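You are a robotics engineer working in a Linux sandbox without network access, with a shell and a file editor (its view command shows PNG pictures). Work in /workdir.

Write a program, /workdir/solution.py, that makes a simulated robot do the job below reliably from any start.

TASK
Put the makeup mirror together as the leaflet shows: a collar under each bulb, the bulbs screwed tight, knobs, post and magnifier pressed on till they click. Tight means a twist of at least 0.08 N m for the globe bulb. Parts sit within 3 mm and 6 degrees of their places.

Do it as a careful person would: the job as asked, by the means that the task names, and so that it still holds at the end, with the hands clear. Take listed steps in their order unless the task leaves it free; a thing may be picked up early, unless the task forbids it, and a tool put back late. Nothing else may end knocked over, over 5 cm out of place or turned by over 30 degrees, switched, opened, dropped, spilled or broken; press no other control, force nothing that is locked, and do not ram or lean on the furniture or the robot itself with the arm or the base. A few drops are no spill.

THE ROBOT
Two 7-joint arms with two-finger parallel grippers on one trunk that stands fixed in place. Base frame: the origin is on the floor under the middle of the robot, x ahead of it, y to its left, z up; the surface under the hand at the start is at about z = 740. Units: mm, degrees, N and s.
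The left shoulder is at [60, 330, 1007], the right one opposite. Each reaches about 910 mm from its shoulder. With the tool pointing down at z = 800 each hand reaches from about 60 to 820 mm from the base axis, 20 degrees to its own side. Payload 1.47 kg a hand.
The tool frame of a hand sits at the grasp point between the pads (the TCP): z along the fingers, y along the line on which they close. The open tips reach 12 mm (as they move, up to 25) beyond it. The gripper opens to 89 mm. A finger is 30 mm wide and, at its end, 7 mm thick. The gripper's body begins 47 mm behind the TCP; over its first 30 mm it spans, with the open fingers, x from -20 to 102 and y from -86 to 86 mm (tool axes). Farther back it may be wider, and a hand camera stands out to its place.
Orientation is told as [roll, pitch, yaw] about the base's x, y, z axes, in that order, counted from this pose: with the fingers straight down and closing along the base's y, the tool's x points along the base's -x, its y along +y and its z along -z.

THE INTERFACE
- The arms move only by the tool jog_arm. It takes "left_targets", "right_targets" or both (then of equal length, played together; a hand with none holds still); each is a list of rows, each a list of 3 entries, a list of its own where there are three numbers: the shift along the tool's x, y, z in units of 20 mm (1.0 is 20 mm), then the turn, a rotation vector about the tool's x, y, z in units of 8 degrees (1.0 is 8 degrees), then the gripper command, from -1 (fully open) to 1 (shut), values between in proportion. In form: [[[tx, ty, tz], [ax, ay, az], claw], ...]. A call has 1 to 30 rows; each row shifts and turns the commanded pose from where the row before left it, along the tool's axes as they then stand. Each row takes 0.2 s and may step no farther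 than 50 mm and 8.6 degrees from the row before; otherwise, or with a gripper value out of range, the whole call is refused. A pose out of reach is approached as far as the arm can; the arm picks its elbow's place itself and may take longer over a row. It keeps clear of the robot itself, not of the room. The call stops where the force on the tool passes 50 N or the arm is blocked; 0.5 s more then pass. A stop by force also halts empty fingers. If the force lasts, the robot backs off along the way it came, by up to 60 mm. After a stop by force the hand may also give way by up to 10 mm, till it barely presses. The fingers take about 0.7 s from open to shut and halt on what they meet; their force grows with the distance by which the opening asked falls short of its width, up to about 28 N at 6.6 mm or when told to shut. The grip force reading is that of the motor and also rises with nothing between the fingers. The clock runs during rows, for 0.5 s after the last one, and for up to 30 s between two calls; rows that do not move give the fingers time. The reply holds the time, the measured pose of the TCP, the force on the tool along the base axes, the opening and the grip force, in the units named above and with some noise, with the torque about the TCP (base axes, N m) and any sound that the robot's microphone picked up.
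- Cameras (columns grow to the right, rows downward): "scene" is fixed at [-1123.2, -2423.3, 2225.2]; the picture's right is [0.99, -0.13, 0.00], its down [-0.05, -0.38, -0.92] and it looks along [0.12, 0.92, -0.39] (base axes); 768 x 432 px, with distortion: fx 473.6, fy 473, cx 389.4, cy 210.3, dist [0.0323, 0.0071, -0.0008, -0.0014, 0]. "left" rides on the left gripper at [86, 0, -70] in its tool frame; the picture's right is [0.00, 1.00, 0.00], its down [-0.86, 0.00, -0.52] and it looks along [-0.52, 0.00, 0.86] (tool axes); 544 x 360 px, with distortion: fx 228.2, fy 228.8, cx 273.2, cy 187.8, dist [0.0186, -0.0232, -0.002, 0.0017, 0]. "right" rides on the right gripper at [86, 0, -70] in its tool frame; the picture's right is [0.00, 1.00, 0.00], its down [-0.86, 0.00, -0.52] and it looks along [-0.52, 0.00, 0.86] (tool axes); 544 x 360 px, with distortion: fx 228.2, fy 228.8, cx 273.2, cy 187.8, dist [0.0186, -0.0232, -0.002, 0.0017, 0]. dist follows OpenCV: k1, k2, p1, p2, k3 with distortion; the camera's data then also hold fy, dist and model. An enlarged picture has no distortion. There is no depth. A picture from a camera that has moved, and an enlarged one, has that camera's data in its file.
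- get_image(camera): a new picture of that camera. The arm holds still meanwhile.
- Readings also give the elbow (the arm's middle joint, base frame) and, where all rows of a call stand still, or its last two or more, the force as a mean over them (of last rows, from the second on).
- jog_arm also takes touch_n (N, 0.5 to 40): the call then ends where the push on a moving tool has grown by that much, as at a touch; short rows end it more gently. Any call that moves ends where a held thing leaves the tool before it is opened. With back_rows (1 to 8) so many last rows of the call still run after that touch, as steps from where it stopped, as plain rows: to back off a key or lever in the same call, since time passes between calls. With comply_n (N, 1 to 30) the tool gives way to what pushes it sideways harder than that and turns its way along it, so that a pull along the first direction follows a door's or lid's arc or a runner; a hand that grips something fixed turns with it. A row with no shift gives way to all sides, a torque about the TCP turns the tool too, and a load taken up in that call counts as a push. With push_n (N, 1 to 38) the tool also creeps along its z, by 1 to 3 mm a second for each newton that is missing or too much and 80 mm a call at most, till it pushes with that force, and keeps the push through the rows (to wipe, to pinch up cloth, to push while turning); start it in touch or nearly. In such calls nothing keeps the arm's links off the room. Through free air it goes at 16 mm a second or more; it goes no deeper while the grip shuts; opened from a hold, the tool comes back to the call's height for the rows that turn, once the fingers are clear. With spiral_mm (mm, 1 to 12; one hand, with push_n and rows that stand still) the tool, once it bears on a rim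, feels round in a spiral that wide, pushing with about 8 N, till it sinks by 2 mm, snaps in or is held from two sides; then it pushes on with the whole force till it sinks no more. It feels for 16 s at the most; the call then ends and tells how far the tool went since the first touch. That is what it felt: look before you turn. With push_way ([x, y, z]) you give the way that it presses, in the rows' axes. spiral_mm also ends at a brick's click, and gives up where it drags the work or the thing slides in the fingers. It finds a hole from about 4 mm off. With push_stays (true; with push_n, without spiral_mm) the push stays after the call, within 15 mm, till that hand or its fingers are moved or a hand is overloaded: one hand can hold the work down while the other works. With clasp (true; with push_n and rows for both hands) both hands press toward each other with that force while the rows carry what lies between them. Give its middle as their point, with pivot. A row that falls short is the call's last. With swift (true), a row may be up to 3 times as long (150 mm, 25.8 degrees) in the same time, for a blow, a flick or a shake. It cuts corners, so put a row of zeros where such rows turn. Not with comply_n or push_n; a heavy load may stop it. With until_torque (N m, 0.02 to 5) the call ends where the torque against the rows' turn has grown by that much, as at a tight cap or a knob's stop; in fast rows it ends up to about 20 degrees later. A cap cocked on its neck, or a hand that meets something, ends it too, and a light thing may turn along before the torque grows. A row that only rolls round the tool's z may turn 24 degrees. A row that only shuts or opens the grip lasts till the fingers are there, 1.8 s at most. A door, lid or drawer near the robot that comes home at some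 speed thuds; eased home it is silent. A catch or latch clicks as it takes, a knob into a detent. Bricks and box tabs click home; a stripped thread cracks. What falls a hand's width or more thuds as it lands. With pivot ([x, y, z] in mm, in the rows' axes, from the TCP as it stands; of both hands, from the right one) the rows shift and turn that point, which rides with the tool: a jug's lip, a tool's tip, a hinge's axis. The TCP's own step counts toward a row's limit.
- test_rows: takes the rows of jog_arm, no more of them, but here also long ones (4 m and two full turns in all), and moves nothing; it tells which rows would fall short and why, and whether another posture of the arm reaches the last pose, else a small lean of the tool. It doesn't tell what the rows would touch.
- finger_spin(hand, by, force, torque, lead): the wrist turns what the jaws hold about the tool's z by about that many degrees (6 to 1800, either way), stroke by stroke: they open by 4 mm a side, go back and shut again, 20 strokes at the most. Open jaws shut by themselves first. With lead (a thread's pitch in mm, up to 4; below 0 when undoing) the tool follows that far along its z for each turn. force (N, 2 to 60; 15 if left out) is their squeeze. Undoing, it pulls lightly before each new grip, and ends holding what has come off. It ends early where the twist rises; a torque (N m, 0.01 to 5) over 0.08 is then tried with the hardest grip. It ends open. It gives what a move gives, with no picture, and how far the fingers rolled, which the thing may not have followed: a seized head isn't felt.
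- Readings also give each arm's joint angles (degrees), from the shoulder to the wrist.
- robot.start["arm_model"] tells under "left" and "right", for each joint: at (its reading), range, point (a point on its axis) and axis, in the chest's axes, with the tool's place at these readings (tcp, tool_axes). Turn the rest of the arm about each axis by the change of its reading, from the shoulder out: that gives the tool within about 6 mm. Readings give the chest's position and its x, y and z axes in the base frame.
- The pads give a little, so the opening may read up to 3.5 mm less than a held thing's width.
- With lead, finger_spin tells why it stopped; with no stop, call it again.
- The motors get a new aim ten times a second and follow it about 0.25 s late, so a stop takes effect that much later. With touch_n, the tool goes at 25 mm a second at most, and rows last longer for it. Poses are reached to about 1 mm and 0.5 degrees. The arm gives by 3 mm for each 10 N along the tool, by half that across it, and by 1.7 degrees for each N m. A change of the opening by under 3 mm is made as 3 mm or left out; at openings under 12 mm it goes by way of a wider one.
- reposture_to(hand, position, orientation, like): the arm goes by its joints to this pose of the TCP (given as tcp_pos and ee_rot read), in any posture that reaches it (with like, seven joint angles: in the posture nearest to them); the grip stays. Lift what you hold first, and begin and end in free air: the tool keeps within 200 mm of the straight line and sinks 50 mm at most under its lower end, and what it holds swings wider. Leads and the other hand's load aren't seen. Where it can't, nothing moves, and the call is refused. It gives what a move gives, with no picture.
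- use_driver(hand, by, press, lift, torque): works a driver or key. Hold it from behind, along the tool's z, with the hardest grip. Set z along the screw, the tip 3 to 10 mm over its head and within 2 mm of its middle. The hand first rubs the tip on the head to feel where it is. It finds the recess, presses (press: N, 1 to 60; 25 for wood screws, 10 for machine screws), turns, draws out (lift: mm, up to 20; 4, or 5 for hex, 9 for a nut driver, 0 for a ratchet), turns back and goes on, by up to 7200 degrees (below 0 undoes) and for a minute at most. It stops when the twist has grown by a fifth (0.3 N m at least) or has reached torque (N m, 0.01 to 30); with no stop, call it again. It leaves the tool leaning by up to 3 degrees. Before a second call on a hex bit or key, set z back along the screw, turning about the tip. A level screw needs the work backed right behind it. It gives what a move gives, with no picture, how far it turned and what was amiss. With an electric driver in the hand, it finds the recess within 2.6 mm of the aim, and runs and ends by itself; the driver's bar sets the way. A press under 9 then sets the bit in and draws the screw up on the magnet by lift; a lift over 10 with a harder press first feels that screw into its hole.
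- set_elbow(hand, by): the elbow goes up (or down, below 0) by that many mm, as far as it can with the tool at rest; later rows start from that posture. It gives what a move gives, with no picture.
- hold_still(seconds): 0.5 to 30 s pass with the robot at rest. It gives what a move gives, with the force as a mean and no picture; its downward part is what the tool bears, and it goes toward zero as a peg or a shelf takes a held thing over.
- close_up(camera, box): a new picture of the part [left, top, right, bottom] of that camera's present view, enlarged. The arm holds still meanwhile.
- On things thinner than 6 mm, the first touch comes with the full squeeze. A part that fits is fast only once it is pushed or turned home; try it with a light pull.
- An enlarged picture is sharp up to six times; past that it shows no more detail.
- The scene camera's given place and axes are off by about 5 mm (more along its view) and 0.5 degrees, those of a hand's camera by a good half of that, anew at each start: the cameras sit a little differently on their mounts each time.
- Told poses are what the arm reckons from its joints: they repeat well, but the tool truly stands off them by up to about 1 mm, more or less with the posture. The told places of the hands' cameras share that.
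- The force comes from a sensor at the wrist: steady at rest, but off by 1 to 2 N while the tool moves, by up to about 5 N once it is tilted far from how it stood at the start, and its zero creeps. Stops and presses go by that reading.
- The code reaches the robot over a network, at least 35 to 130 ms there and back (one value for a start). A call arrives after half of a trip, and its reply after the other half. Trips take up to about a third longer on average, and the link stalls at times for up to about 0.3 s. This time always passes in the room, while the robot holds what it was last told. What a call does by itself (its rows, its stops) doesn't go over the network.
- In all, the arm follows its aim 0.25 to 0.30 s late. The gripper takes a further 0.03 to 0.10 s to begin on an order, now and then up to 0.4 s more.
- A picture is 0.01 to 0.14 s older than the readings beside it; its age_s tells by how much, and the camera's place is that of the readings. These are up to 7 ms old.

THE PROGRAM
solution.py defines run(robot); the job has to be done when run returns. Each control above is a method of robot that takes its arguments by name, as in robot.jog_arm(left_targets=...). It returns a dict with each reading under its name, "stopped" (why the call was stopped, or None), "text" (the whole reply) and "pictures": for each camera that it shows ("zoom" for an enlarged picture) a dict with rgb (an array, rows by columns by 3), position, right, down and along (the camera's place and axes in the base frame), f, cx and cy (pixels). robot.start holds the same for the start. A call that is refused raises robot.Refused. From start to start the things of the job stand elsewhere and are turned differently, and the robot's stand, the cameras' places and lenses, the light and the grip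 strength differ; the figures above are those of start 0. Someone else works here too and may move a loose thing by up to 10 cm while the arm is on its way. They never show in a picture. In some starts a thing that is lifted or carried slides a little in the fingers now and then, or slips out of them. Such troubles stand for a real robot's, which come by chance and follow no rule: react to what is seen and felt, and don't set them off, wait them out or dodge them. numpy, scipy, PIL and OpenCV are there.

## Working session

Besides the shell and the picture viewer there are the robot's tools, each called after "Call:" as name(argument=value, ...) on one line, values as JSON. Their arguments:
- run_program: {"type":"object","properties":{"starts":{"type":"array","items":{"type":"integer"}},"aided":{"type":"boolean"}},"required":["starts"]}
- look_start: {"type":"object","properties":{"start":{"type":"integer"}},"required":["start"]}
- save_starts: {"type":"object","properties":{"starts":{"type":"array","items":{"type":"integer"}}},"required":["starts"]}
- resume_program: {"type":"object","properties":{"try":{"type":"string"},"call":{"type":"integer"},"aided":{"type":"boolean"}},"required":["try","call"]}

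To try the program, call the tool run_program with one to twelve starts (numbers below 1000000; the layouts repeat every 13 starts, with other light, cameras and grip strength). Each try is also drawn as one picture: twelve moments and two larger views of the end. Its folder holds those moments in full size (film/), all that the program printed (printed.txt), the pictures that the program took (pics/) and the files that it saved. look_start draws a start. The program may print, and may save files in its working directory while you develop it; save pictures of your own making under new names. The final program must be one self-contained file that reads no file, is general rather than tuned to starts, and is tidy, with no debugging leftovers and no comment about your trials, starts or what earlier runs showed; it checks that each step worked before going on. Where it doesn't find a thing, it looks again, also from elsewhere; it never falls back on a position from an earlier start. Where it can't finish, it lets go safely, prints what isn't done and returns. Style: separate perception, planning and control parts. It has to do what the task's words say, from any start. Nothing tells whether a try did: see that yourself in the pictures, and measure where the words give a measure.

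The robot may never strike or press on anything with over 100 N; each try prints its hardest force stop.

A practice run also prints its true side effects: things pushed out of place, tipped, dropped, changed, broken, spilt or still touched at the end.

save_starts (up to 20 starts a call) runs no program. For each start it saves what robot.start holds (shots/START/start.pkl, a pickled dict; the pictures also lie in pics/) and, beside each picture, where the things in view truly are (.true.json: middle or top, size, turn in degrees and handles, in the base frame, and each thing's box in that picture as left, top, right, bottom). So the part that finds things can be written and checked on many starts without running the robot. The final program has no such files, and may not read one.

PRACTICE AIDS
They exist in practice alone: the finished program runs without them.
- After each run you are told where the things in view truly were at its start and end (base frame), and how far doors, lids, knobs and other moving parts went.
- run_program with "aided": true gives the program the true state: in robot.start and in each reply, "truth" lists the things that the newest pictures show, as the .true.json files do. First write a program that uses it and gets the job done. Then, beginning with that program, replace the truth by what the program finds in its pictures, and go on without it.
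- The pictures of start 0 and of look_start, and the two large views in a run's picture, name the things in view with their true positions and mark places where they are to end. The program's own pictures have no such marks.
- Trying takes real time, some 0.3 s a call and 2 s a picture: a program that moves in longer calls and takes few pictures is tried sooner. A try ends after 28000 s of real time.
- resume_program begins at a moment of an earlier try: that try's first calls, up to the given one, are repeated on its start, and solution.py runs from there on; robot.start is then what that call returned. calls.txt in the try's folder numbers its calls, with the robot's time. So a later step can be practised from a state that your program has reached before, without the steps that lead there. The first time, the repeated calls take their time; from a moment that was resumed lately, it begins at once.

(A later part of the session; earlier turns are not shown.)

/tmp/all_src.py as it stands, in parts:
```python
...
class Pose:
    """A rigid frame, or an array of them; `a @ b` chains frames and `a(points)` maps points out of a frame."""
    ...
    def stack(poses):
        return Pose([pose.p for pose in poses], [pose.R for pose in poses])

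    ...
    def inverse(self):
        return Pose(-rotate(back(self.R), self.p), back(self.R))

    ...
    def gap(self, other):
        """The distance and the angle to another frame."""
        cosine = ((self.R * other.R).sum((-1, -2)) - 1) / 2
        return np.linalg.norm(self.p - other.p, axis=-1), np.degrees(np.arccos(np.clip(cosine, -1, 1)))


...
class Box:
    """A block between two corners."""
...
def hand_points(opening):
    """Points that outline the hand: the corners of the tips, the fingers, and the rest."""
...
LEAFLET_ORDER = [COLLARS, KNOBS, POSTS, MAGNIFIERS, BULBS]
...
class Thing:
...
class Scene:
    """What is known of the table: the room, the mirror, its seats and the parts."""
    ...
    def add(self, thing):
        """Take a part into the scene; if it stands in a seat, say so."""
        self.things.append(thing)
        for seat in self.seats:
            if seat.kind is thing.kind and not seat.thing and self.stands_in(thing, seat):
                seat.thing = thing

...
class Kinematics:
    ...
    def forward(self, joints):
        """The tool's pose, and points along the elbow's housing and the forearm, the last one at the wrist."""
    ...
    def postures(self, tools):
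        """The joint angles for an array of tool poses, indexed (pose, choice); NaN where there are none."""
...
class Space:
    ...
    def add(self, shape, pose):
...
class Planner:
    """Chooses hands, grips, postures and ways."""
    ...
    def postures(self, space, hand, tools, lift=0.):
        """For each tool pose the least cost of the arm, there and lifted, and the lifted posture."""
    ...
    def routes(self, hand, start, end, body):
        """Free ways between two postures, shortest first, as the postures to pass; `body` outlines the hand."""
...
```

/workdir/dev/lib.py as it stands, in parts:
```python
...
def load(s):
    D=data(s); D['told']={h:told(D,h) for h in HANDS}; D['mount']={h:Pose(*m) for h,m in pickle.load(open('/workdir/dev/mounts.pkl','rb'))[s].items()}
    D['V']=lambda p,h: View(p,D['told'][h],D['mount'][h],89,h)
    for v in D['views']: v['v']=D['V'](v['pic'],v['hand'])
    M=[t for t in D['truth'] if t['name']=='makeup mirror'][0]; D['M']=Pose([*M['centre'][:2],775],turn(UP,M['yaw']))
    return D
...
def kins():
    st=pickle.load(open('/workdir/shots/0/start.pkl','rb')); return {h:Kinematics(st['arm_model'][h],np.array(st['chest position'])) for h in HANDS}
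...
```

```bash
cd /workdir; cat >> dev/lib.py <<'E'

def trouble_of(run,n):
    d=pickle.load(open(f'/workdir/runs/{run}/trouble{n}.pkl','rb')); C=Scene(); C.room=cv2.resize(d['room'].astype(np.float32),C.GRID.shape[::-1],interpolation=cv2.INTER_NEAREST); C.table=Box(*d['table'])
    for k,v in d['poses'].items(): setattr(C,k,Pose(*v))
    C.wall=C.mat@Pose([C.table.low[0],0,0])
    K={k.name:k for k in LEAFLET_ORDER}
    for n,p,R in d['things']: C.add(Thing(K[n],Pose(p,R)))
    return C,d
E
cat > /tmp/w2.py <<'E'
exec(open('/workdir/dev/lib.py').read())
C,d=trouble_of('018_start68',1); P=Planner(C,kins()); K=P.kinematics['left']
a=np.array([23.,31,-31,109,67,40,-96]); b=d['move'][3]
body=np.vstack(hand_points(39))
r=next(P.routes('left',a,b,body)); print(r)
path=[a]+r+[b]
for p,q in zip(path,path[1:]):
    for j in np.linspace(p,q,8):
        t,L=K.forward(j); print(j.round(),t.p.round(),C.wall.inverse()(L)[:,0].round(), L[1].round())
t,L=K.forward(d['joints']['left']); print('stop',d['joints']['left'],t.p,L.round())
E
python3 /tmp/w2.py; ls runs/018_start68 runs/018_start68/film; head -20 runs/018_start68/calls.txt
```

```text
[array([ 26.77, -11.74,  -0.6 , 125.63,  -0.13,  66.12, -16.  ])]
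[ 23.  31. -31. 109.  67.  40. -96.] [672. 328. 832.] [179. 261. 252. 210. 169.] [ 246.  262. 1230.]
[ 24.  25. -27. 111.  57.  44. -85.] [645. 270. 855.] [173. 256. 247. 222. 198.] [ 222.  266. 1249.]
[ 24.  19. -22. 114.  48.  47. -73.] [612. 221. 880.] [167. 251. 241. 234. 227.] [ 195.  271. 1266.]
[ 25.  13. -18. 116.  38.  51. -62.] [573. 183. 904.] [160. 244. 235. 244. 254.] [ 167.  278. 1281.]
[ 25.   7. -14. 119.  29.  55. -50.] [533. 158. 927.] [153. 236. 227. 253. 279.] [ 137.  286. 1292.]
[ 26.   0.  -9. 121.  19.  59. -39.] [494. 144. 949.] [145. 227. 219. 261. 302.] [ 107.  295. 1300.]
[ 26.  -6.  -5. 123.   9.  62. -27.] [459. 142. 969.] [138. 217. 211. 267. 323.] [  75.  305. 1304.]
[ 27. -12.  -1. 126.  -0.  66. -16.] [430. 148. 990.] [129. 206. 201. 271. 340.] [  44.  316. 1305.]
[ 27. -12.  -1. 126.  -0.  66. -16.] [430. 148. 990.] [129. 206. 201. 271. 340.] [  44.  316. 1305.]
[ 21.  -5.   5. 127.   1.  50.   8.] [474. 118. 953.] [148. 224. 225. 290. 355.] [  73.  298. 1303.]
[ 16.   1.  11. 129.   3.  35.  32.] [511.  92. 920.] [160. 236. 241. 302. 363.] [ 104.  286. 1299.]
[ 10.   8.  17. 130.   4.  19.  56.] [540.  71. 893.] [166. 241. 249. 307. 366.] [ 136.  281. 1291.]
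[  5.  14.  23. 132.   5.   3.  80.] [563.  56. 874.] [166. 241. 249. 308. 366.] [ 168.  281. 1281.]
[ -0.  21.  29. 133.   7. -12. 104.] [580.  48. 865.] [160. 234. 243. 304. 365.] [ 199.  288. 1268.]
[ -6.  28.  36. 135.   8. -28. 128.] [593.  51. 867.] [149. 222. 230. 297. 364.] [ 227.  300. 1252.]
[-11.  34.  42. 136.   9. -44. 152.] [601.  65. 879.] [133. 205. 212. 288. 364.] [ 252.  317. 1235.]
stop [-38.2  42.7  64.8 117.3   3.6  24.7 106. ] [576.46  39.63 875.92] [[ 275.  474. 1167.]
 [ 253.  411. 1220.]
 [ 324.  436. 1248.]
 [ 404.  325. 1146.]
 [ 485.  213. 1044.]]
runs/018_start68:
calls.txt
film
film.png
log.txt
mounts.pkl
pics
printed.txt
solution.py
survey1.pkl
survey2.pkl
trouble1.pkl

runs/018_start68/film:
00_0s.png
01_36s.png
02_115s.png
03_165s.png
04_264s.png
05_364s.png
06_560s.png
07_776s.png
08_973s.png
09_1137s.png
10_1410s.png
11_1609s.png
1 4.4 s reposture_to
2 5.9 s reposture_to
3 7.0 s hold_still
4 10.0 s reposture_to
5 11.1 s hold_still
6 11.1 s get_image
7 11.2 s close_up
8 11.3 s close_up
9 13.3 s reposture_to
10 14.3 s hold_still
11 14.4 s get_image
12 16.9 s reposture_to
13 17.9 s hold_still
14 18.0 s get_image
15 19.9 s reposture_to
16 21.0 s hold_still
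17 21.1 s get_image
18 23.7 s reposture_to
19 24.7 s hold_still
20 24.8 s get_image
```

```bash
cd /workdir; cat >> /tmp/w2.py <<'E'
print('hand',K.hand,K.upper,K.fore,K.low,K.high)
T=K.forward(d['joints']['left'])[0]
for f in np.linspace(0.5,1,11):
    j=r[0]+f*(b-r[0]); print(round(f,2),np.round(K.forward(j)[0].gap(T),1))
tg=K.forward(b)[0]
S=K.postures(Pose.stack([tg]))[0]; S=S[np.isfinite(S).all(1)]
S=S[((S>K.low)&(S<K.high)).all(1)]
print(S.round())
E
python3 /tmp/w2.py | tail -n +23; grep -n "travel left" runs/018_start68/log.txt | awk '{print}' | sed -n 1,60p | cut -c1-150
```

```text
hand [-75.96  -0.   246.89] [ 52.48   0.   293.  ] [-77.53  -0.   342.44] [-175. -116. -175.   -3. -175.  -95. -175.] [175. 118. 175. 181. 175. 178. 175.]
0.5 [34.  64.3]
0.55 [24.7 56.6]
0.6 [17.8 49.3]
0.65 [14.2 42.7]
0.7 [13.9 37.4]
0.75 [15.6 34.2]
0.8 [18.1 33.8]
0.85 [21.1 36.4]
0.9 [24.7 41.6]
0.95 [29.4 48.6]
1.0 [35.7 56.9]
[[ 107.  108.  -90.  134.  154.   68.  120.]
 [ 107.   98.  -88.  133.  151.   63.  112.]
 [ 106.   87.  -86.  132.  148.   58.  104.]
 [ 104.   77.  -83.  131.  146.   53.   96.]
 [ 103.   67.  -81.  129.  145.   48.   88.]
 [ 100.   58.  -77.  128.  145.   43.   80.]
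 [  97.   50.  -74.  127.  146.   38.   72.]
 [  94.   42.  -69.  126.  147.   34.   64.]
 [  89.   36.  -64.  125.  149.   30.   56.]
 [  82.   30.  -57.  124.  151.   27.   48.]
 [  74.   26.  -48.  123.  154.   24.   40.]
 [  64.   22.  -38.  122.  157.   22.   32.]
 [  52.   19.  -26.  121.  161.   20.   24.]
 [  38.   18.  -12.  121.  165.   19.   16.]
 [  24.   18.    2.  120.  169.   18.    8.]
 [  10.   19.   15.  120.  173.   18.    0.]
 [ -19.   25.   44.  120. -174.   17.  -24.]
 [ -25.   28.   50.  120. -169.   18.  -32.]
 [ -31.   31.   55.  121. -165.   19.  -40.]
 [ -35.   35.   60.  121. -161.   20.  -48.]
 [ -39.   39.   64.  122. -158.   22.  -56.]
 [ -43.   44.   68.  123. -154.   24.  -64.]
 [ -46.   49.   71.  124. -151.   27.  -72.]
 [ -49.   56.   74.  125. -149.   30.  -80.]
 [ -51.   62.   77.  126. -147.   33.  -88.]
 [ -53.   70.   80.  127. -146.   38.  -96.]
 [ -55.   79.   82.  128. -145.   42. -104.]
 [ -56.   88.   85.  129. -145.   47. -112.]
 [ -57.   98.   87.  130. -146.   52. -120.]
 [ -58.  108.   89.  132. -148.   58. -128.]
 [   4.   29.   23.  137.   -0.  -43.  168.]
 [  -4.   31.   33.  136.    5.  -43.  160.]
 [ -11.   34.   42.  136.    9.  -44.  152.]
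 [ -17.   38.   49.  136.   14.  -45.  144.]
 [ -21.   42.   56.  135.   18.  -46.  136.]
 [ -25.   46.   62.  134.   23.  -47.  128.]
 [ -28.   51.   67.  134.   26.  -49.  120.]
 [ -30.   57.   72.  133.   29.  -52.  112.]
 [ -32.   63.   76.  132.   32.  -55.  104.]
 [ -33.   70.   81.  131.   34.  -58.   96.]
 [ -34.   77.   85.  129.   35.  -62.   88.]
 [ -34.   85.   89.  128.   35.  -65.   80.]
 [ 146.  -93.  -86.  127.   34.  -69.   72.]
 [ 147. -101.  -82.  126.   33.  -73.   64.]
 [ 149. -109.  -76.  125.   31.  -77.   56.]
 [-104. -115.   72.  122.  -22.  -87.  -56.]
 [-102. -107.   78.  123.  -26.  -85.  -64.]
 [-100.  -99.   83.  124.  -29.  -81.  -72.]
 [-100.  -91.   88.  125.  -31.  -78.  -80.]
 [  80.   83.  -87.  126.  -33.  -74.  -88.]
 [  80.   75.  -82.  127.  -34.  -70.  -96.]
 [  79.   67.  -77.  128.  -35.  -66. -104.]
 [  77.   60.  -72.  129.  -35.  -62. -112.]
 [  74.   53.  -66.  130.  -34.  -58. -120.]
 [  70.   47.  -60.  132.  -32.  -55. -128.]
 [  65.   41.  -53.  133.  -30.  -52. -136.]
 [  59.   36.  -45.  134.  -27.  -50. -144.]
 [  52.   33.  -35.  134.  -23.  -48. -152.]
 [  43.   30.  -25.  135.  -19.  -46. -160.]
 [  33.   28.  -13.  136.  -15.  -45. -168.]]
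2:[  11]   travel left 1 [ 270.  260. 1080.] err 0.33 0.95 [-11. -54.  16. 137.  13.  95.   0.]
11:[  58]   travel left 0 [362.12 130.95 954.46] err 0.53 0.54 [ -0. -49.  45. 161.  23.  34.  24.]
13:[  66]   travel left 0 [521.99 131.17 961.82] err 0.39 0.70 [-16. -11.  41. 138. -16.  23.  40.]
14:[  71]   travel left 0 [681.99 131.17 961.82] err 0.31 0.62 [ 29.  18. -10. 106. -16.  27.  32.]
15:[  76]   travel left 0 [666.34 256.69 997.91] err 0.69 1.27 [ 51.  12. -40. 112. -39.  35.  24.]
16:[  84]   travel left 1 [536.34 256.69 997.91] err 0.50 0.57 [-29. -19.  45. 138. -33.  33.  24.]
17:[  89]   travel left 0 [386.34 256.69 997.91] err 0.27 1.19 [ -8. -55.  37. 161.  -5.  43.   8.]
19:[ 106]   travel left 0 [530.23  58.04 963.39] err 0.62 0.54 [ 21.  14.  11. 100.  -3.  66. -48.]
20:[ 112]   travel left 0 [530.23  58.04 963.39] err 0.49 2.36 [ 21.  14.  11. 100.  -3.  66.  32.]
21:[ 118]   travel left 0 [530.23  58.04 963.39] err 0.42 1.46 [ 21.  14.  11. 100.  -3.  66. 112.]
23:[ 127]   travel left 1 [ 270.  260. 1080.] err 0.51 0.45 [-11. -54.  16. 137.  13.  95.   0.]
130:[ 849]   travel left 0 [510.79  -0.48 871.59] err 0.42 0.67 [ 31.  22.   6. 103.  -1.  54. 112.]
138:[ 890]   travel left 0 [ 270.  260. 1080.] err 0.20 0.68 [  2. -52.   9. 138.   7.  93.   8.]
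195:[1257]   travel left 0 [619.67 257.01 861.62] err 0.48 1.75 [   7.   19.    2.  113.   -6.   39. -152.]
198:[1284]   travel left 0 [692.24  57.49 882.95] err 0.51 2.04 [  22.   41.    3.   75.   -7.   55. -152.]
206:[1327]   travel left 1 [691.25  53.47 882.37] err 0.51 1.42 [ 30.  51.  -1.  58. -20.  73.  96.]
227:[1689]   travel left 0 [ 270.  260. 1080.] err 0.20 0.48 [  2. -52.   9. 138.   7.  93.   8.]
259:[2113]   travel left 0 [674.54 329.02 837.76] err 0.44 0.90 [ 23.  31. -31. 109.  67.  40. -96.]
265:[2169]   travel left 1 [382.92  79.09 832.34] err 0.58 2.12 [  35.    7.    2.  130.    4.   52. -144.]
267:[2196]   travel left 0 [ 270.  260. 1080.] err 0.32 0.40 [  2. -52.   9. 138.   7.  93.   8.]
275:[2237]   travel left 0 [316.99  81.21 961.82] err 0.33 0.50 [ 15. -45.  40. 158.   5.  39.  48.]
276:[2244]   travel left 0 [476.99  81.21 961.82] err 0.18 2.56 [ 42. -10.  -7. 138. -38.  32.  64.]
277:[2249]   travel left 0 [636.99  81.21 961.82] err 0.43 1.05 [ 21.  14.   5. 110. -30.  30.  48.]
278:[2254]   travel left 0 [621.35 206.72 997.93] err 0.31 2.38 [-23.   8.  47. 115. -56.  49.  40.]
279:[2258]   travel left 0 [491.35 206.72 997.93] err 0.44 0.75 [ 13. -17.  15. 139. -46.  47.  40.]
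280:[2263]   travel left 0 [341.35 206.72 997.93] err 0.10 0.60 [  9. -54.  36. 159. -12.  54.  24.]
288:[2296]   travel left 0 [ 270.  260. 1080.] err 0.30 0.48 [  2. -52.   9. 138.   7.  93.   8.]
323:[2729]   travel left 0 [612.59 364.99 826.7 ] err 0.51 0.95 [   8.   27.  -17.  107.   26.   49. -104.]
326:[2758]   travel left 1 [381.14 -81.98 827.95] err 0.34 1.85 [ 56.  27.  -4. 104.   1.  60.  -8.]
330:[2795]   travel left 1 [375.63 -72.14 824.79] err 0.30 2.49 [ 31.  17.  15. 148. -15. -24.   0.]
334:[2832]   travel left 1 [535.47  56.61 882.38] err 0.19 0.36 [22. 45.  3. 66. 10. 97. 24.]
342:[2875]   travel left 0 [529.74  56.46 884.15] err 0.15 0.54 [ 21.  19.  10. 107.  -4.  55.  48.]
365:[3257]   travel left 0 [764.09 278.49 836.59] err 0.18 1.57 [ 12.  49. -14.  70.  15.  53. 160.]
368:[3297]   travel left 1 [377.72   0.   827.95] err 0.77 3.59 [  48.    7.   -0.  136.  -14.   31. -120.]
372:[3332]   travel left 0 [ 270.  260. 1080.] err 0.51 0.25 [  2. -52.   9. 138.   7.  93.   8.]
407:[3786]   travel left 0 [465.41 313.99 837.01] err 0.46 4.01 [-28.  -3.  28. 145.  18.  33. -72.]
410:[3815]   travel left 1 [381.14 -81.98 827.95] err 0.10 1.75 [ 56.  27.  -4. 104.   1.  60.  -8.]
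414:[3850]   travel left 1 [375.67 -72.95 824.8 ] err 0.42 4.49 [ 31.  17.  15. 148. -15. -24.   0.]
417:[3882]   travel left 1 [607.02  58.08 882.34] err 0.74 2.40 [  33.   18.   -7.  120.  -18.   13. -152.]
427:[3942]   travel left 1 [611.76  57.01 884.1 ] err 0.32 0.66 [ 21.  33.   7.  86.  -5.  62. 104.]
448:[4291]   travel left 0 [ 270.  260. 1080.] err 0.51 0.58 [  2. -52.   9. 138.   7.  93.   8.]
```

```bash
cd /workdir; cat dev/exp2.py | head -60; cut -c1-330 runs/016_start57/printed.txt | head -70; ls runs | tail -12
```

```text
def go(b,h,p,rpy):
    R=rpy2R(rpy) if np.ndim(rpy)==1 else rpy
    q,c=Kin(b.r.start,h).best(p,R)
    if q is None: return False
    try: b.last=b.r.reposture_to(hand=h,position=[float(x) for x in p],orientation=R2rpy(R).tolist(),like=q.tolist())
    except b.r.Refused: return False
    b.last=b.r.hold_still(seconds=0.5); return True
def camgoto(b,h,cam,target,yaw):
    d=np.array(target,float)-cam; d/=np.linalg.norm(d)
    R=rpy2R([0,31.1,yaw])
    a=R@np.array([-.517,0,.856]); ax=np.cross(a,d); R=Rot.from_rotvec(ax/max(1e-9,np.linalg.norm(ax))*np.arcsin(np.linalg.norm(ax))).as_matrix()@R
    return go(b,h,np.array(cam)-R@[86,0,-70],R)
def uv(b,h,P):
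    p,R=b.pose(h); pic=dict(b.r.start['pictures'][h]); pic['position']=p+R@[86,0,-70]; pic['right']=R@[0,1,0]; pic['down']=R@[-.856,0,-.517]; pic['along']=R@[-.517,0,.856]
    return proj(pic,P)[0],(np.array(P)-pic['position'])@pic['along']
def zoom(b,h,P,half):
    (u,v),d=uv(b,h,P); hh=max(30,half/d*228)
    if not(15<u<530 and 15<v<345 and d>0): return None
    u=np.clip(u,hh*1.5,544-hh*1.5); v=np.clip(v,hh,360-hh)
    return b.r.close_up(camera=h,box=[int(x) for x in (u-hh*1.5,v-hh,u+hh*1.5,v+hh)])['pictures']['zoom']
def run(robot):
    b=Bot(robot)
    out={'start':{k:v for k,v in robot.start.items()},'views':[],'fingers':{},'calib':{'left':[],'right':[]},'side':[]}
    things=list(robot.start['truth']); done=[]
    M=[t for t in things if t['name']=='makeup mirror'][0]; RM=Rot.from_euler('z',M['yaw'],degrees=True).as_matrix()
    feats=[np.array([*M['centre'][:2],782])+RM@[x,y,0] for x,y in [(sx*120.5,yy) for sx in (1,-1) for yy in (-81.5,0,81.5)]+[(62,-102),(-62,-102),(0,-97)]]
    for h,s in (('right',-1),('left',1)): go(b,h,[300,s*(240 if s>0 else 330),1000],[0,0,180])
    for h,s in (('right',-1),('left',1)):
        views=[((540,-150,1060),(540,-150)),((720,-150,1060),(720,-150)),((720,-450,1060),(720,-450)),((540,-450,1060),(540,-450))] if s<0 else [((540,100,1060),(540,100)),((720,100,1060),(720,100)),((700,200,1080),(720,380)),((540,200,1080),(540,380))]
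        for i,(cam,t) in enumerate(views):
            camgoto(b,h,np.array(cam,float),[*t,745],180)
            r=b.pic(h); V=dict(pic=r['pictures'][h],hand=h,zooms=[]); out['views'].append(V)
            for t in r['truth']:
                if not any(np.linalg.norm(np.array(t['centre'])-o['centre'])<8 for o in things): things.append(t)
            for t in things:
                (u,v),d=uv(b,h,t['centre'])
                if t['name'] in ('makeup mirror','board') or t in done or not(70<u<475 and 30<v<260) or (v>205 and (150<u<215 or 330<u<395)): continue
                done.append(t); V['zooms'].append((t,zoom(b,h,t['centre'],42)))
            if i==(3 if s<0 else 0): out['fingers'][h]=[b.pic(h,box)['pictures']['zoom'] for box in ([130,215,250,295],[297,215,417,295])]
        f=min(feats[:6],key=lambda f:np.hypot(f[0]-60,f[1]-s*330)); near=sorted(feats,key=lambda g:np.linalg.norm(g-f))[:4]
        for rpy in ([0,0,180],[0,0,100],[0,0,260],[0,25,180],[0,-25,180-s*40]):
            if go(b,h,f+[0,0,75],rpy): out['calib'][h].append([z for z in (zoom(b,h,g,16) for g in near[:3]) if z])
        if M['centre'][:2]==[613,-63]:
            if s<0:
                for c,t in (((462+150,-291-60,850),(462,-291,760)),((524+60,-273-110,830),(524,-273,772))):
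                    if camgoto(b,h,np.array(c,float)+[0,0,60],t,180): out['side'].append(zoom(b,h,t,30))
            else:
                for t in ((473,303,769),(615,351,760),(690,315,769)):
                    if camgoto(b,h,np.array(t,float)+[0,0,200],t,180): out['side'].append(zoom(b,h,t,34))
        go(b,h,[300,s*(240 if s>0 else 330),1000],[0,0,180])
    out['truth']=things
    pickle.dump(out,open('data.pkl','wb'))
015_start62
015_start63
015_start64
016_start57
018_start68
018_start69
018_start70
018_start71
018_start72
018_start73
018_start76
018_start77
```

```bash
cd /workdir; ls runs/016_start57; cut -c1-420 runs/016_start57/log.txt | head -50; tail -45 runs/016_start57/solution.py
```

```text
calls.txt
film
film.png
log.txt
mounts.pkl
moves.pkl
pics
printed.txt
solution.py
survey1.pkl
[   9]   travel left 1 [ 270.  260. 1080.] err 0.57 0.80
[  16]   travel right 0 [ 362.08 -430.38  956.07] err 0.37 2.20
[  19] calibrate right 0.99 [ 88.54  -0.78 -70.94]
[  24]   travel right 0 [ 520.98 -430.71  953.47] err 0.12 0.28
[  29]   travel right 0 [ 680.98 -430.71  953.47] err 1.09 0.30
[  36]   travel right 0 [ 680.98 -130.71  953.47] err 0.44 0.45
[  41]   travel right 0 [ 520.98 -130.71  953.47] err 0.73 0.40
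[  47]   travel right 0 [ 360.98 -130.71  953.47] err 0.23 2.69
[  53]   travel right 0 [ 270. -300. 1080.] err 0.36 0.29
[  57]   travel left 0 [362.66 130.78 954.44] err 0.21 0.35
[  59] calibrate left 0.98 [ 90.05   0.19 -74.97]
[  63]   travel left 0 [521.73 130.42 949.26] err 0.29 0.40
[  68]   travel left 0 [681.73 130.42 949.26] err 0.23 0.87
[  72]   travel left 0 [666.47 262.53 986.76] err 0.49 0.89
[  77]   travel left 0 [536.47 262.53 986.76] err 0.37 0.56
[  82]   travel left 0 [386.47 262.53 986.76] err 0.44 0.26
[  86] find_mirror 0.8506415 0.41 [585.44 -44.67 773.74]
[  94]   travel left 0 [479.89  55.24 962.95] err 0.21 0.63
[ 100]   travel left 0 [479.89  55.24 962.95] err 0.43 1.37
[ 106]   travel left 0 [479.89  55.24 962.95] err 0.50 3.51
[ 107] true_mount [np.float64(0.82), np.float64(0.82), np.float64(0.78)] [478.    54.57   0.73  -0.1 ] 183.13 [ 0.03 -0.04 -0.07  0.01  0.04  0.02]
[ 112]   travel left 0 [ 270.  260. 1080.] err 0.22 0.40
[ 119]   travel right 0 [ 454.   -106.7   962.89] err 0.73 5.12
[ 125]   travel right 0 [ 454.   -106.7   962.89] err 0.38 5.82
[ 130]   travel right 0 [ 454.   -106.7   962.89] err 0.66 6.42
[ 131] true_mount [np.float64(0.85), np.float64(0.85), np.float64(0.82)] [ 453.27 -107.95    0.79   -0.37] 182.94 [ 0.02 -0.02 -0.04  0.01  0.03  0.01]
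[ 136] find_mirror 0.8443247 0.40 [584.74 -45.1  773.17]
[ 137] holder [(0.2, 811, array([ 726., -409.])), (0.61, 1011, array([ 534., -251.])), (0.18, 852, array([ 464., -397.])), (0.12, 1046, array([799., 218.])), (0.2, 1498, array([521., 210.])), (0.16, 983, array([579., 331.])), (0.22, 817, array([785., 268.])), (0.23, 692, array([ 441., -333.]))]
[ 138] cand collar [ 655.  -232.5] 4 0.61 [ 654.77 -232.06  748.87] 0.01
[ 139] cand collar [ 760.  -332.5] 4 0.64 [ 759.93 -332.74  748.76] 0.01
[ 140] cand collar [ 702.5 -302.5] 4 0.65 [ 701.97 -303.78  748.77] 0.01
[ 141] cand collar [ 742.5 -262.5] 4 0.62 [ 740.74 -263.21  748.82] 0.01
[ 142] cand collar [ 532.5 -402.5] 5 0.63 [ 531.81 -401.48  748.81] 0.02
[ 143] cand collar [ 605. -255.] 4 0.57 [ 605.12 -254.26  748.84] 0.01
[ 144] cand post [ 532.5 -252.5] 5 0.55 [ 533.04 -251.08  752.96] 0.00
[ 149] cand bulb [742.5 377.5] 5 0.78 [777.05 405.05 745.96] 70.72
[ 150] cand bulb [615. 330.] 5 0.79 [645.79 361.09 768.98] 91.00
[ 151] cand bulb [585.  202.5] 5 0.83 [583.79 201.99 753.02] 3.35
[ 152] cand bulb [532.5 347.5] 5 0.67 [540.1  307.19 768.99] 90.80
[ 153] cand bulb [815. 255.] 3 0.78 [775.23 260.44 754.96] 69.83
[ 154] cand bulb [515. 210.] 5 0.69 [481.7  222.84 768.98] 89.98
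[ 157] cand magnifier [ 442.5 -330. ] 4 0.63 [ 450.59 -329.35  745.77] 24.62
[ 159] cand knob [ 720. -400.] 4 0.72 [ 720.54 -401.21  748.89] 0.00
[ 160] cand knob [ 457.5 -390. ] 4 0.64 [ 457.79 -389.54  748.89] 0.00
[ 160] survey: mirror [584.74 -45.1  773.17] missing {}
[ 202]   travel right 0 [ 270. -300. 1080.] err 0.55 0.40
[ 206]   travel left 0 [ 450.  130. 1020.] err 0.22 0.45
[ 209] E-toB ok [ -0.2  -8.4  25.6 116.3   3.8  71.4  24.1] [ 39.78 -33.09 -10.09 147.48  -5.48  18.76  80.  ] tilt max/end 46.62 46.62 dt 1.80 jerr 2.68
[ 213] E-toA ok [ 38.1 -32.9  -8.3 147.3  -2.8  19.1  77.9] [ 47.7  -2.4 -27.  146.5 -79.9 -28.5  49.4] tilt max/end 56.96 56.96 dt 2.40 jerr 3.20
[ 217] E-AB ok [ 44.5  -2.4 -23.8 146.3 -80.5 -28.6  49.8] [ 39.78 -33.09 -10.09 147.48  -5.48  18.76  80.  ] tilt max/end 57.27 57.27 dt 2.30 jerr 2.28
            R = turn(leaning(90, rng.uniform(0, 360)), rng.uniform(0, 50)) @ turn(UP, rng.uniform(0, 360)) @ TOOL_DOWN
            tool = Pose([rng.uniform(380, 600), rng.uniform(-50, 180), rng.uniform(960, 1040)], R)
            J, e, w = K.postures(Pose.stack([tool]))
            c = (K.strain(J) + space.links_cost(e, w))[0]
            c[e[0, :, 1] > 360] = np.inf
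            ok = np.flatnonzero(c < 3)
            if not len(ok): continue
            B = J[0, rng.choice(ok)]; A = arm.reading('joint angles')
            t, e, w = K.forward(np.linspace(A, B, 30))
            stray = np.linalg.norm(t.p - np.linspace(t.p[0], t.p[-1], 30), axis=1)
            if stray.max() < 150 and t.p[:, 2].min() > t.p[[0, -1], 2].min() - 35 and space.clearance(t, arm.outline(), space.BODY).min() > 30 and e[:, 1].max() < 370 and w[:, 1].max() < 340:
                return B

    PAIRS = [([47.7, -2.4, -27, 146.5, -79.9, -28.5, 49.4], [39.78, -33.09, -10.09, 147.48, -5.48, 18.76, 80]),
             ([-49.3, -15.7, 68.9, 138., -104.6, -41.3, 79.6], [57.42, -21.39, -13.74, 134.16, -6.89, 6.95, 80.])]

    def stepwise(B, tag, n):
        A = arm.reading('joint angles')
        return all(attempt(q, tag) for q in np.linspace(A, B, n + 1)[1:])

    job.go(job.planner.reach('left', Pose([450, 130, 1020], FORWARD)), 0)
    home = arm.reading('joint angles')
    for A, B in PAIRS:
        stepwise(np.array(B), 'E-toB', 1); stepwise(np.array(A), 'E-toA', 1); stepwise(np.array(B), 'E-AB', 1); stepwise(home, 'E-home', 1)
    for i in range(15):
        attempt(target(), 'empty')
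    bulbs = [t for t in job.scene.loose(BULBS) if angle(t.pose.axis, UP) < 30] or job.scene.loose(BULBS)
    for _ in range(4):
        leg = job.planner.carry(BULBS, job.scene.place(max((s for s in job.scene.seats if s.kind is BULBS), key=lambda s: job.scene.place(s).p[1])), bulbs)
        if job.take(leg): break
    note('took', leg.take.hand, arm.opening)
    arm.rise(100)
    move = job.planner.reach('left', Pose([450, 130, 1020], arm.tool.R))
    job.go(move, 0)
    stepwise(home, 'L-home', 6)
    for A, B in PAIRS:
        A, B = np.array(A), np.array(B)
        for q, tag in ((B, 'toB'), (A, 'toA'), (B, 'AB'), (home, 'home')):
            for n in 1, 2, 4, 8:
                if stepwise(q, f'L-{tag}-{n}', n): break
    for i in range(70):
        B = target()
        if not attempt(B, 'load'):
            for n in 2, 4, 8:
                if stepwise(B, f'step{n}', n): break
```

```bash
cd /workdir; grep -n -A22 "def attempt" runs/016_start57/solution.py; cat > /tmp/w3.py <<'E'
exec(open('/workdir/dev/lib.py').read())
M=pickle.load(open('/workdir/runs/016_start57/moves.pkl','rb')); print(len(M),M[0])
E
python3 /tmp/w3.py; grep -h "refus" -i runs/01[3-6]*/printed.txt runs/01[3-6]*/log.txt | cut -c1-400 | sort | uniq | head -8
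```

```text
2094:    def attempt(B, tag, like=True):
2095-        A = arm.reading('joint angles'); t0 = job.body.readings['time']
2096-        tool = K.forward(B)[0]
2097-        angles = Rotation.from_matrix(tool.R @ TOOL_DOWN).as_euler('xyz', degrees=True)
2098-        try:
2099-            r = job.body.call('reposture_to', hand='left', position=tool.p.tolist(), orientation=angles.tolist(), **(dict(like=list(map(float, B))) if like else {}))
2100-            ok = not r['stopped']
2101-        except robot.Refused as e:
2102-            ok = False
2103-        t = K.forward(np.linspace(A, B, 20))[0]; up = t.R[0].T @ UP
2104-        tl = [angle(R @ up, UP) for R in t.R]
2105-        note(tag, 'ok' if ok else 'NO', A, B, 'tilt max/end', max(tl), tl[-1], 'dt', job.body.readings['time'] - t0, 'jerr', np.abs(arm.reading('joint angles') - B).max())
2106-        log.append((tag, ok, A, B, job.body.readings['time'] - t0))
2107-        pickle.dump(log, open('moves.pkl', 'wb'))
2108-        return ok
2109-
2110-    def target():
2111-        space = job.planner.space()
2112-        while True:
2113-            R = turn(leaning(90, rng.uniform(0, 360)), rng.uniform(0, 50)) @ turn(UP, rng.uniform(0, 360)) @ TOOL_DOWN
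2114-            tool = Pose([rng.uniform(380, 600), rng.uniform(-50, 180), rng.uniform(960, 1040)], R)
2115-            J, e, w = K.postures(Pose.stack([tool]))
2116-            c = (K.strain(J) + space.links_cost(e, w))[0]
152 ('E-toB', True, array([ -0.2,  -8.4,  25.6, 116.3,   3.8,  71.4,  24.1]), array([ 39.78, -33.09, -10.09, 147.48,  -5.48,  18.76,  80.  ]), 1.7999999999999972)
[ 838]   REFUSED it found no way there; nothing moved [700.81  85.45 898.77] [ 38.22  53.93 -10.07  53.62   8.82  55.54   0.  ]
[ 839]   REFUSED it found no way there; nothing moved [658.86  58.25 958.77] [ 40.09  37.29 -10.26  72.09   6.88  53.67   0.  ]
[ 840]   REFUSED it found no way there; nothing moved [ 591.73   14.73 1038.77] [ 47.56  17.77 -17.11  88.91   5.68  56.61   0.  ]
[ 842]   REFUSED it found no way there; nothing moved [ 591.73   14.73 1038.77] [ 39.87  36.22 -12.53  55.18   7.36  89.26   0.  ]
[1102]   REFUSED it found no way there; nothing moved [ 611.11   -8.43 1051.18] [  6.67  12.12  25.06 100.01  -3.75  41.02   0.  ]
[1103]   REFUSED it found no way there; nothing moved [ 611.11   -8.43 1051.18] [26.6  38.77  7.45 48.46 -4.66 93.    0.  ]
[1824]   REFUSED it found no way there; nothing moved [ 381.47 -134.25  826.49] [ 32.24  17.28  -4.86 118.91   7.84  73.49   8.  ]
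[1911]   REFUSED it found no way there; nothing moved [690.79 173.33 860.47] [ 29.84  60.79  12.98  53.52   2.2   38.81 152.  ]
```

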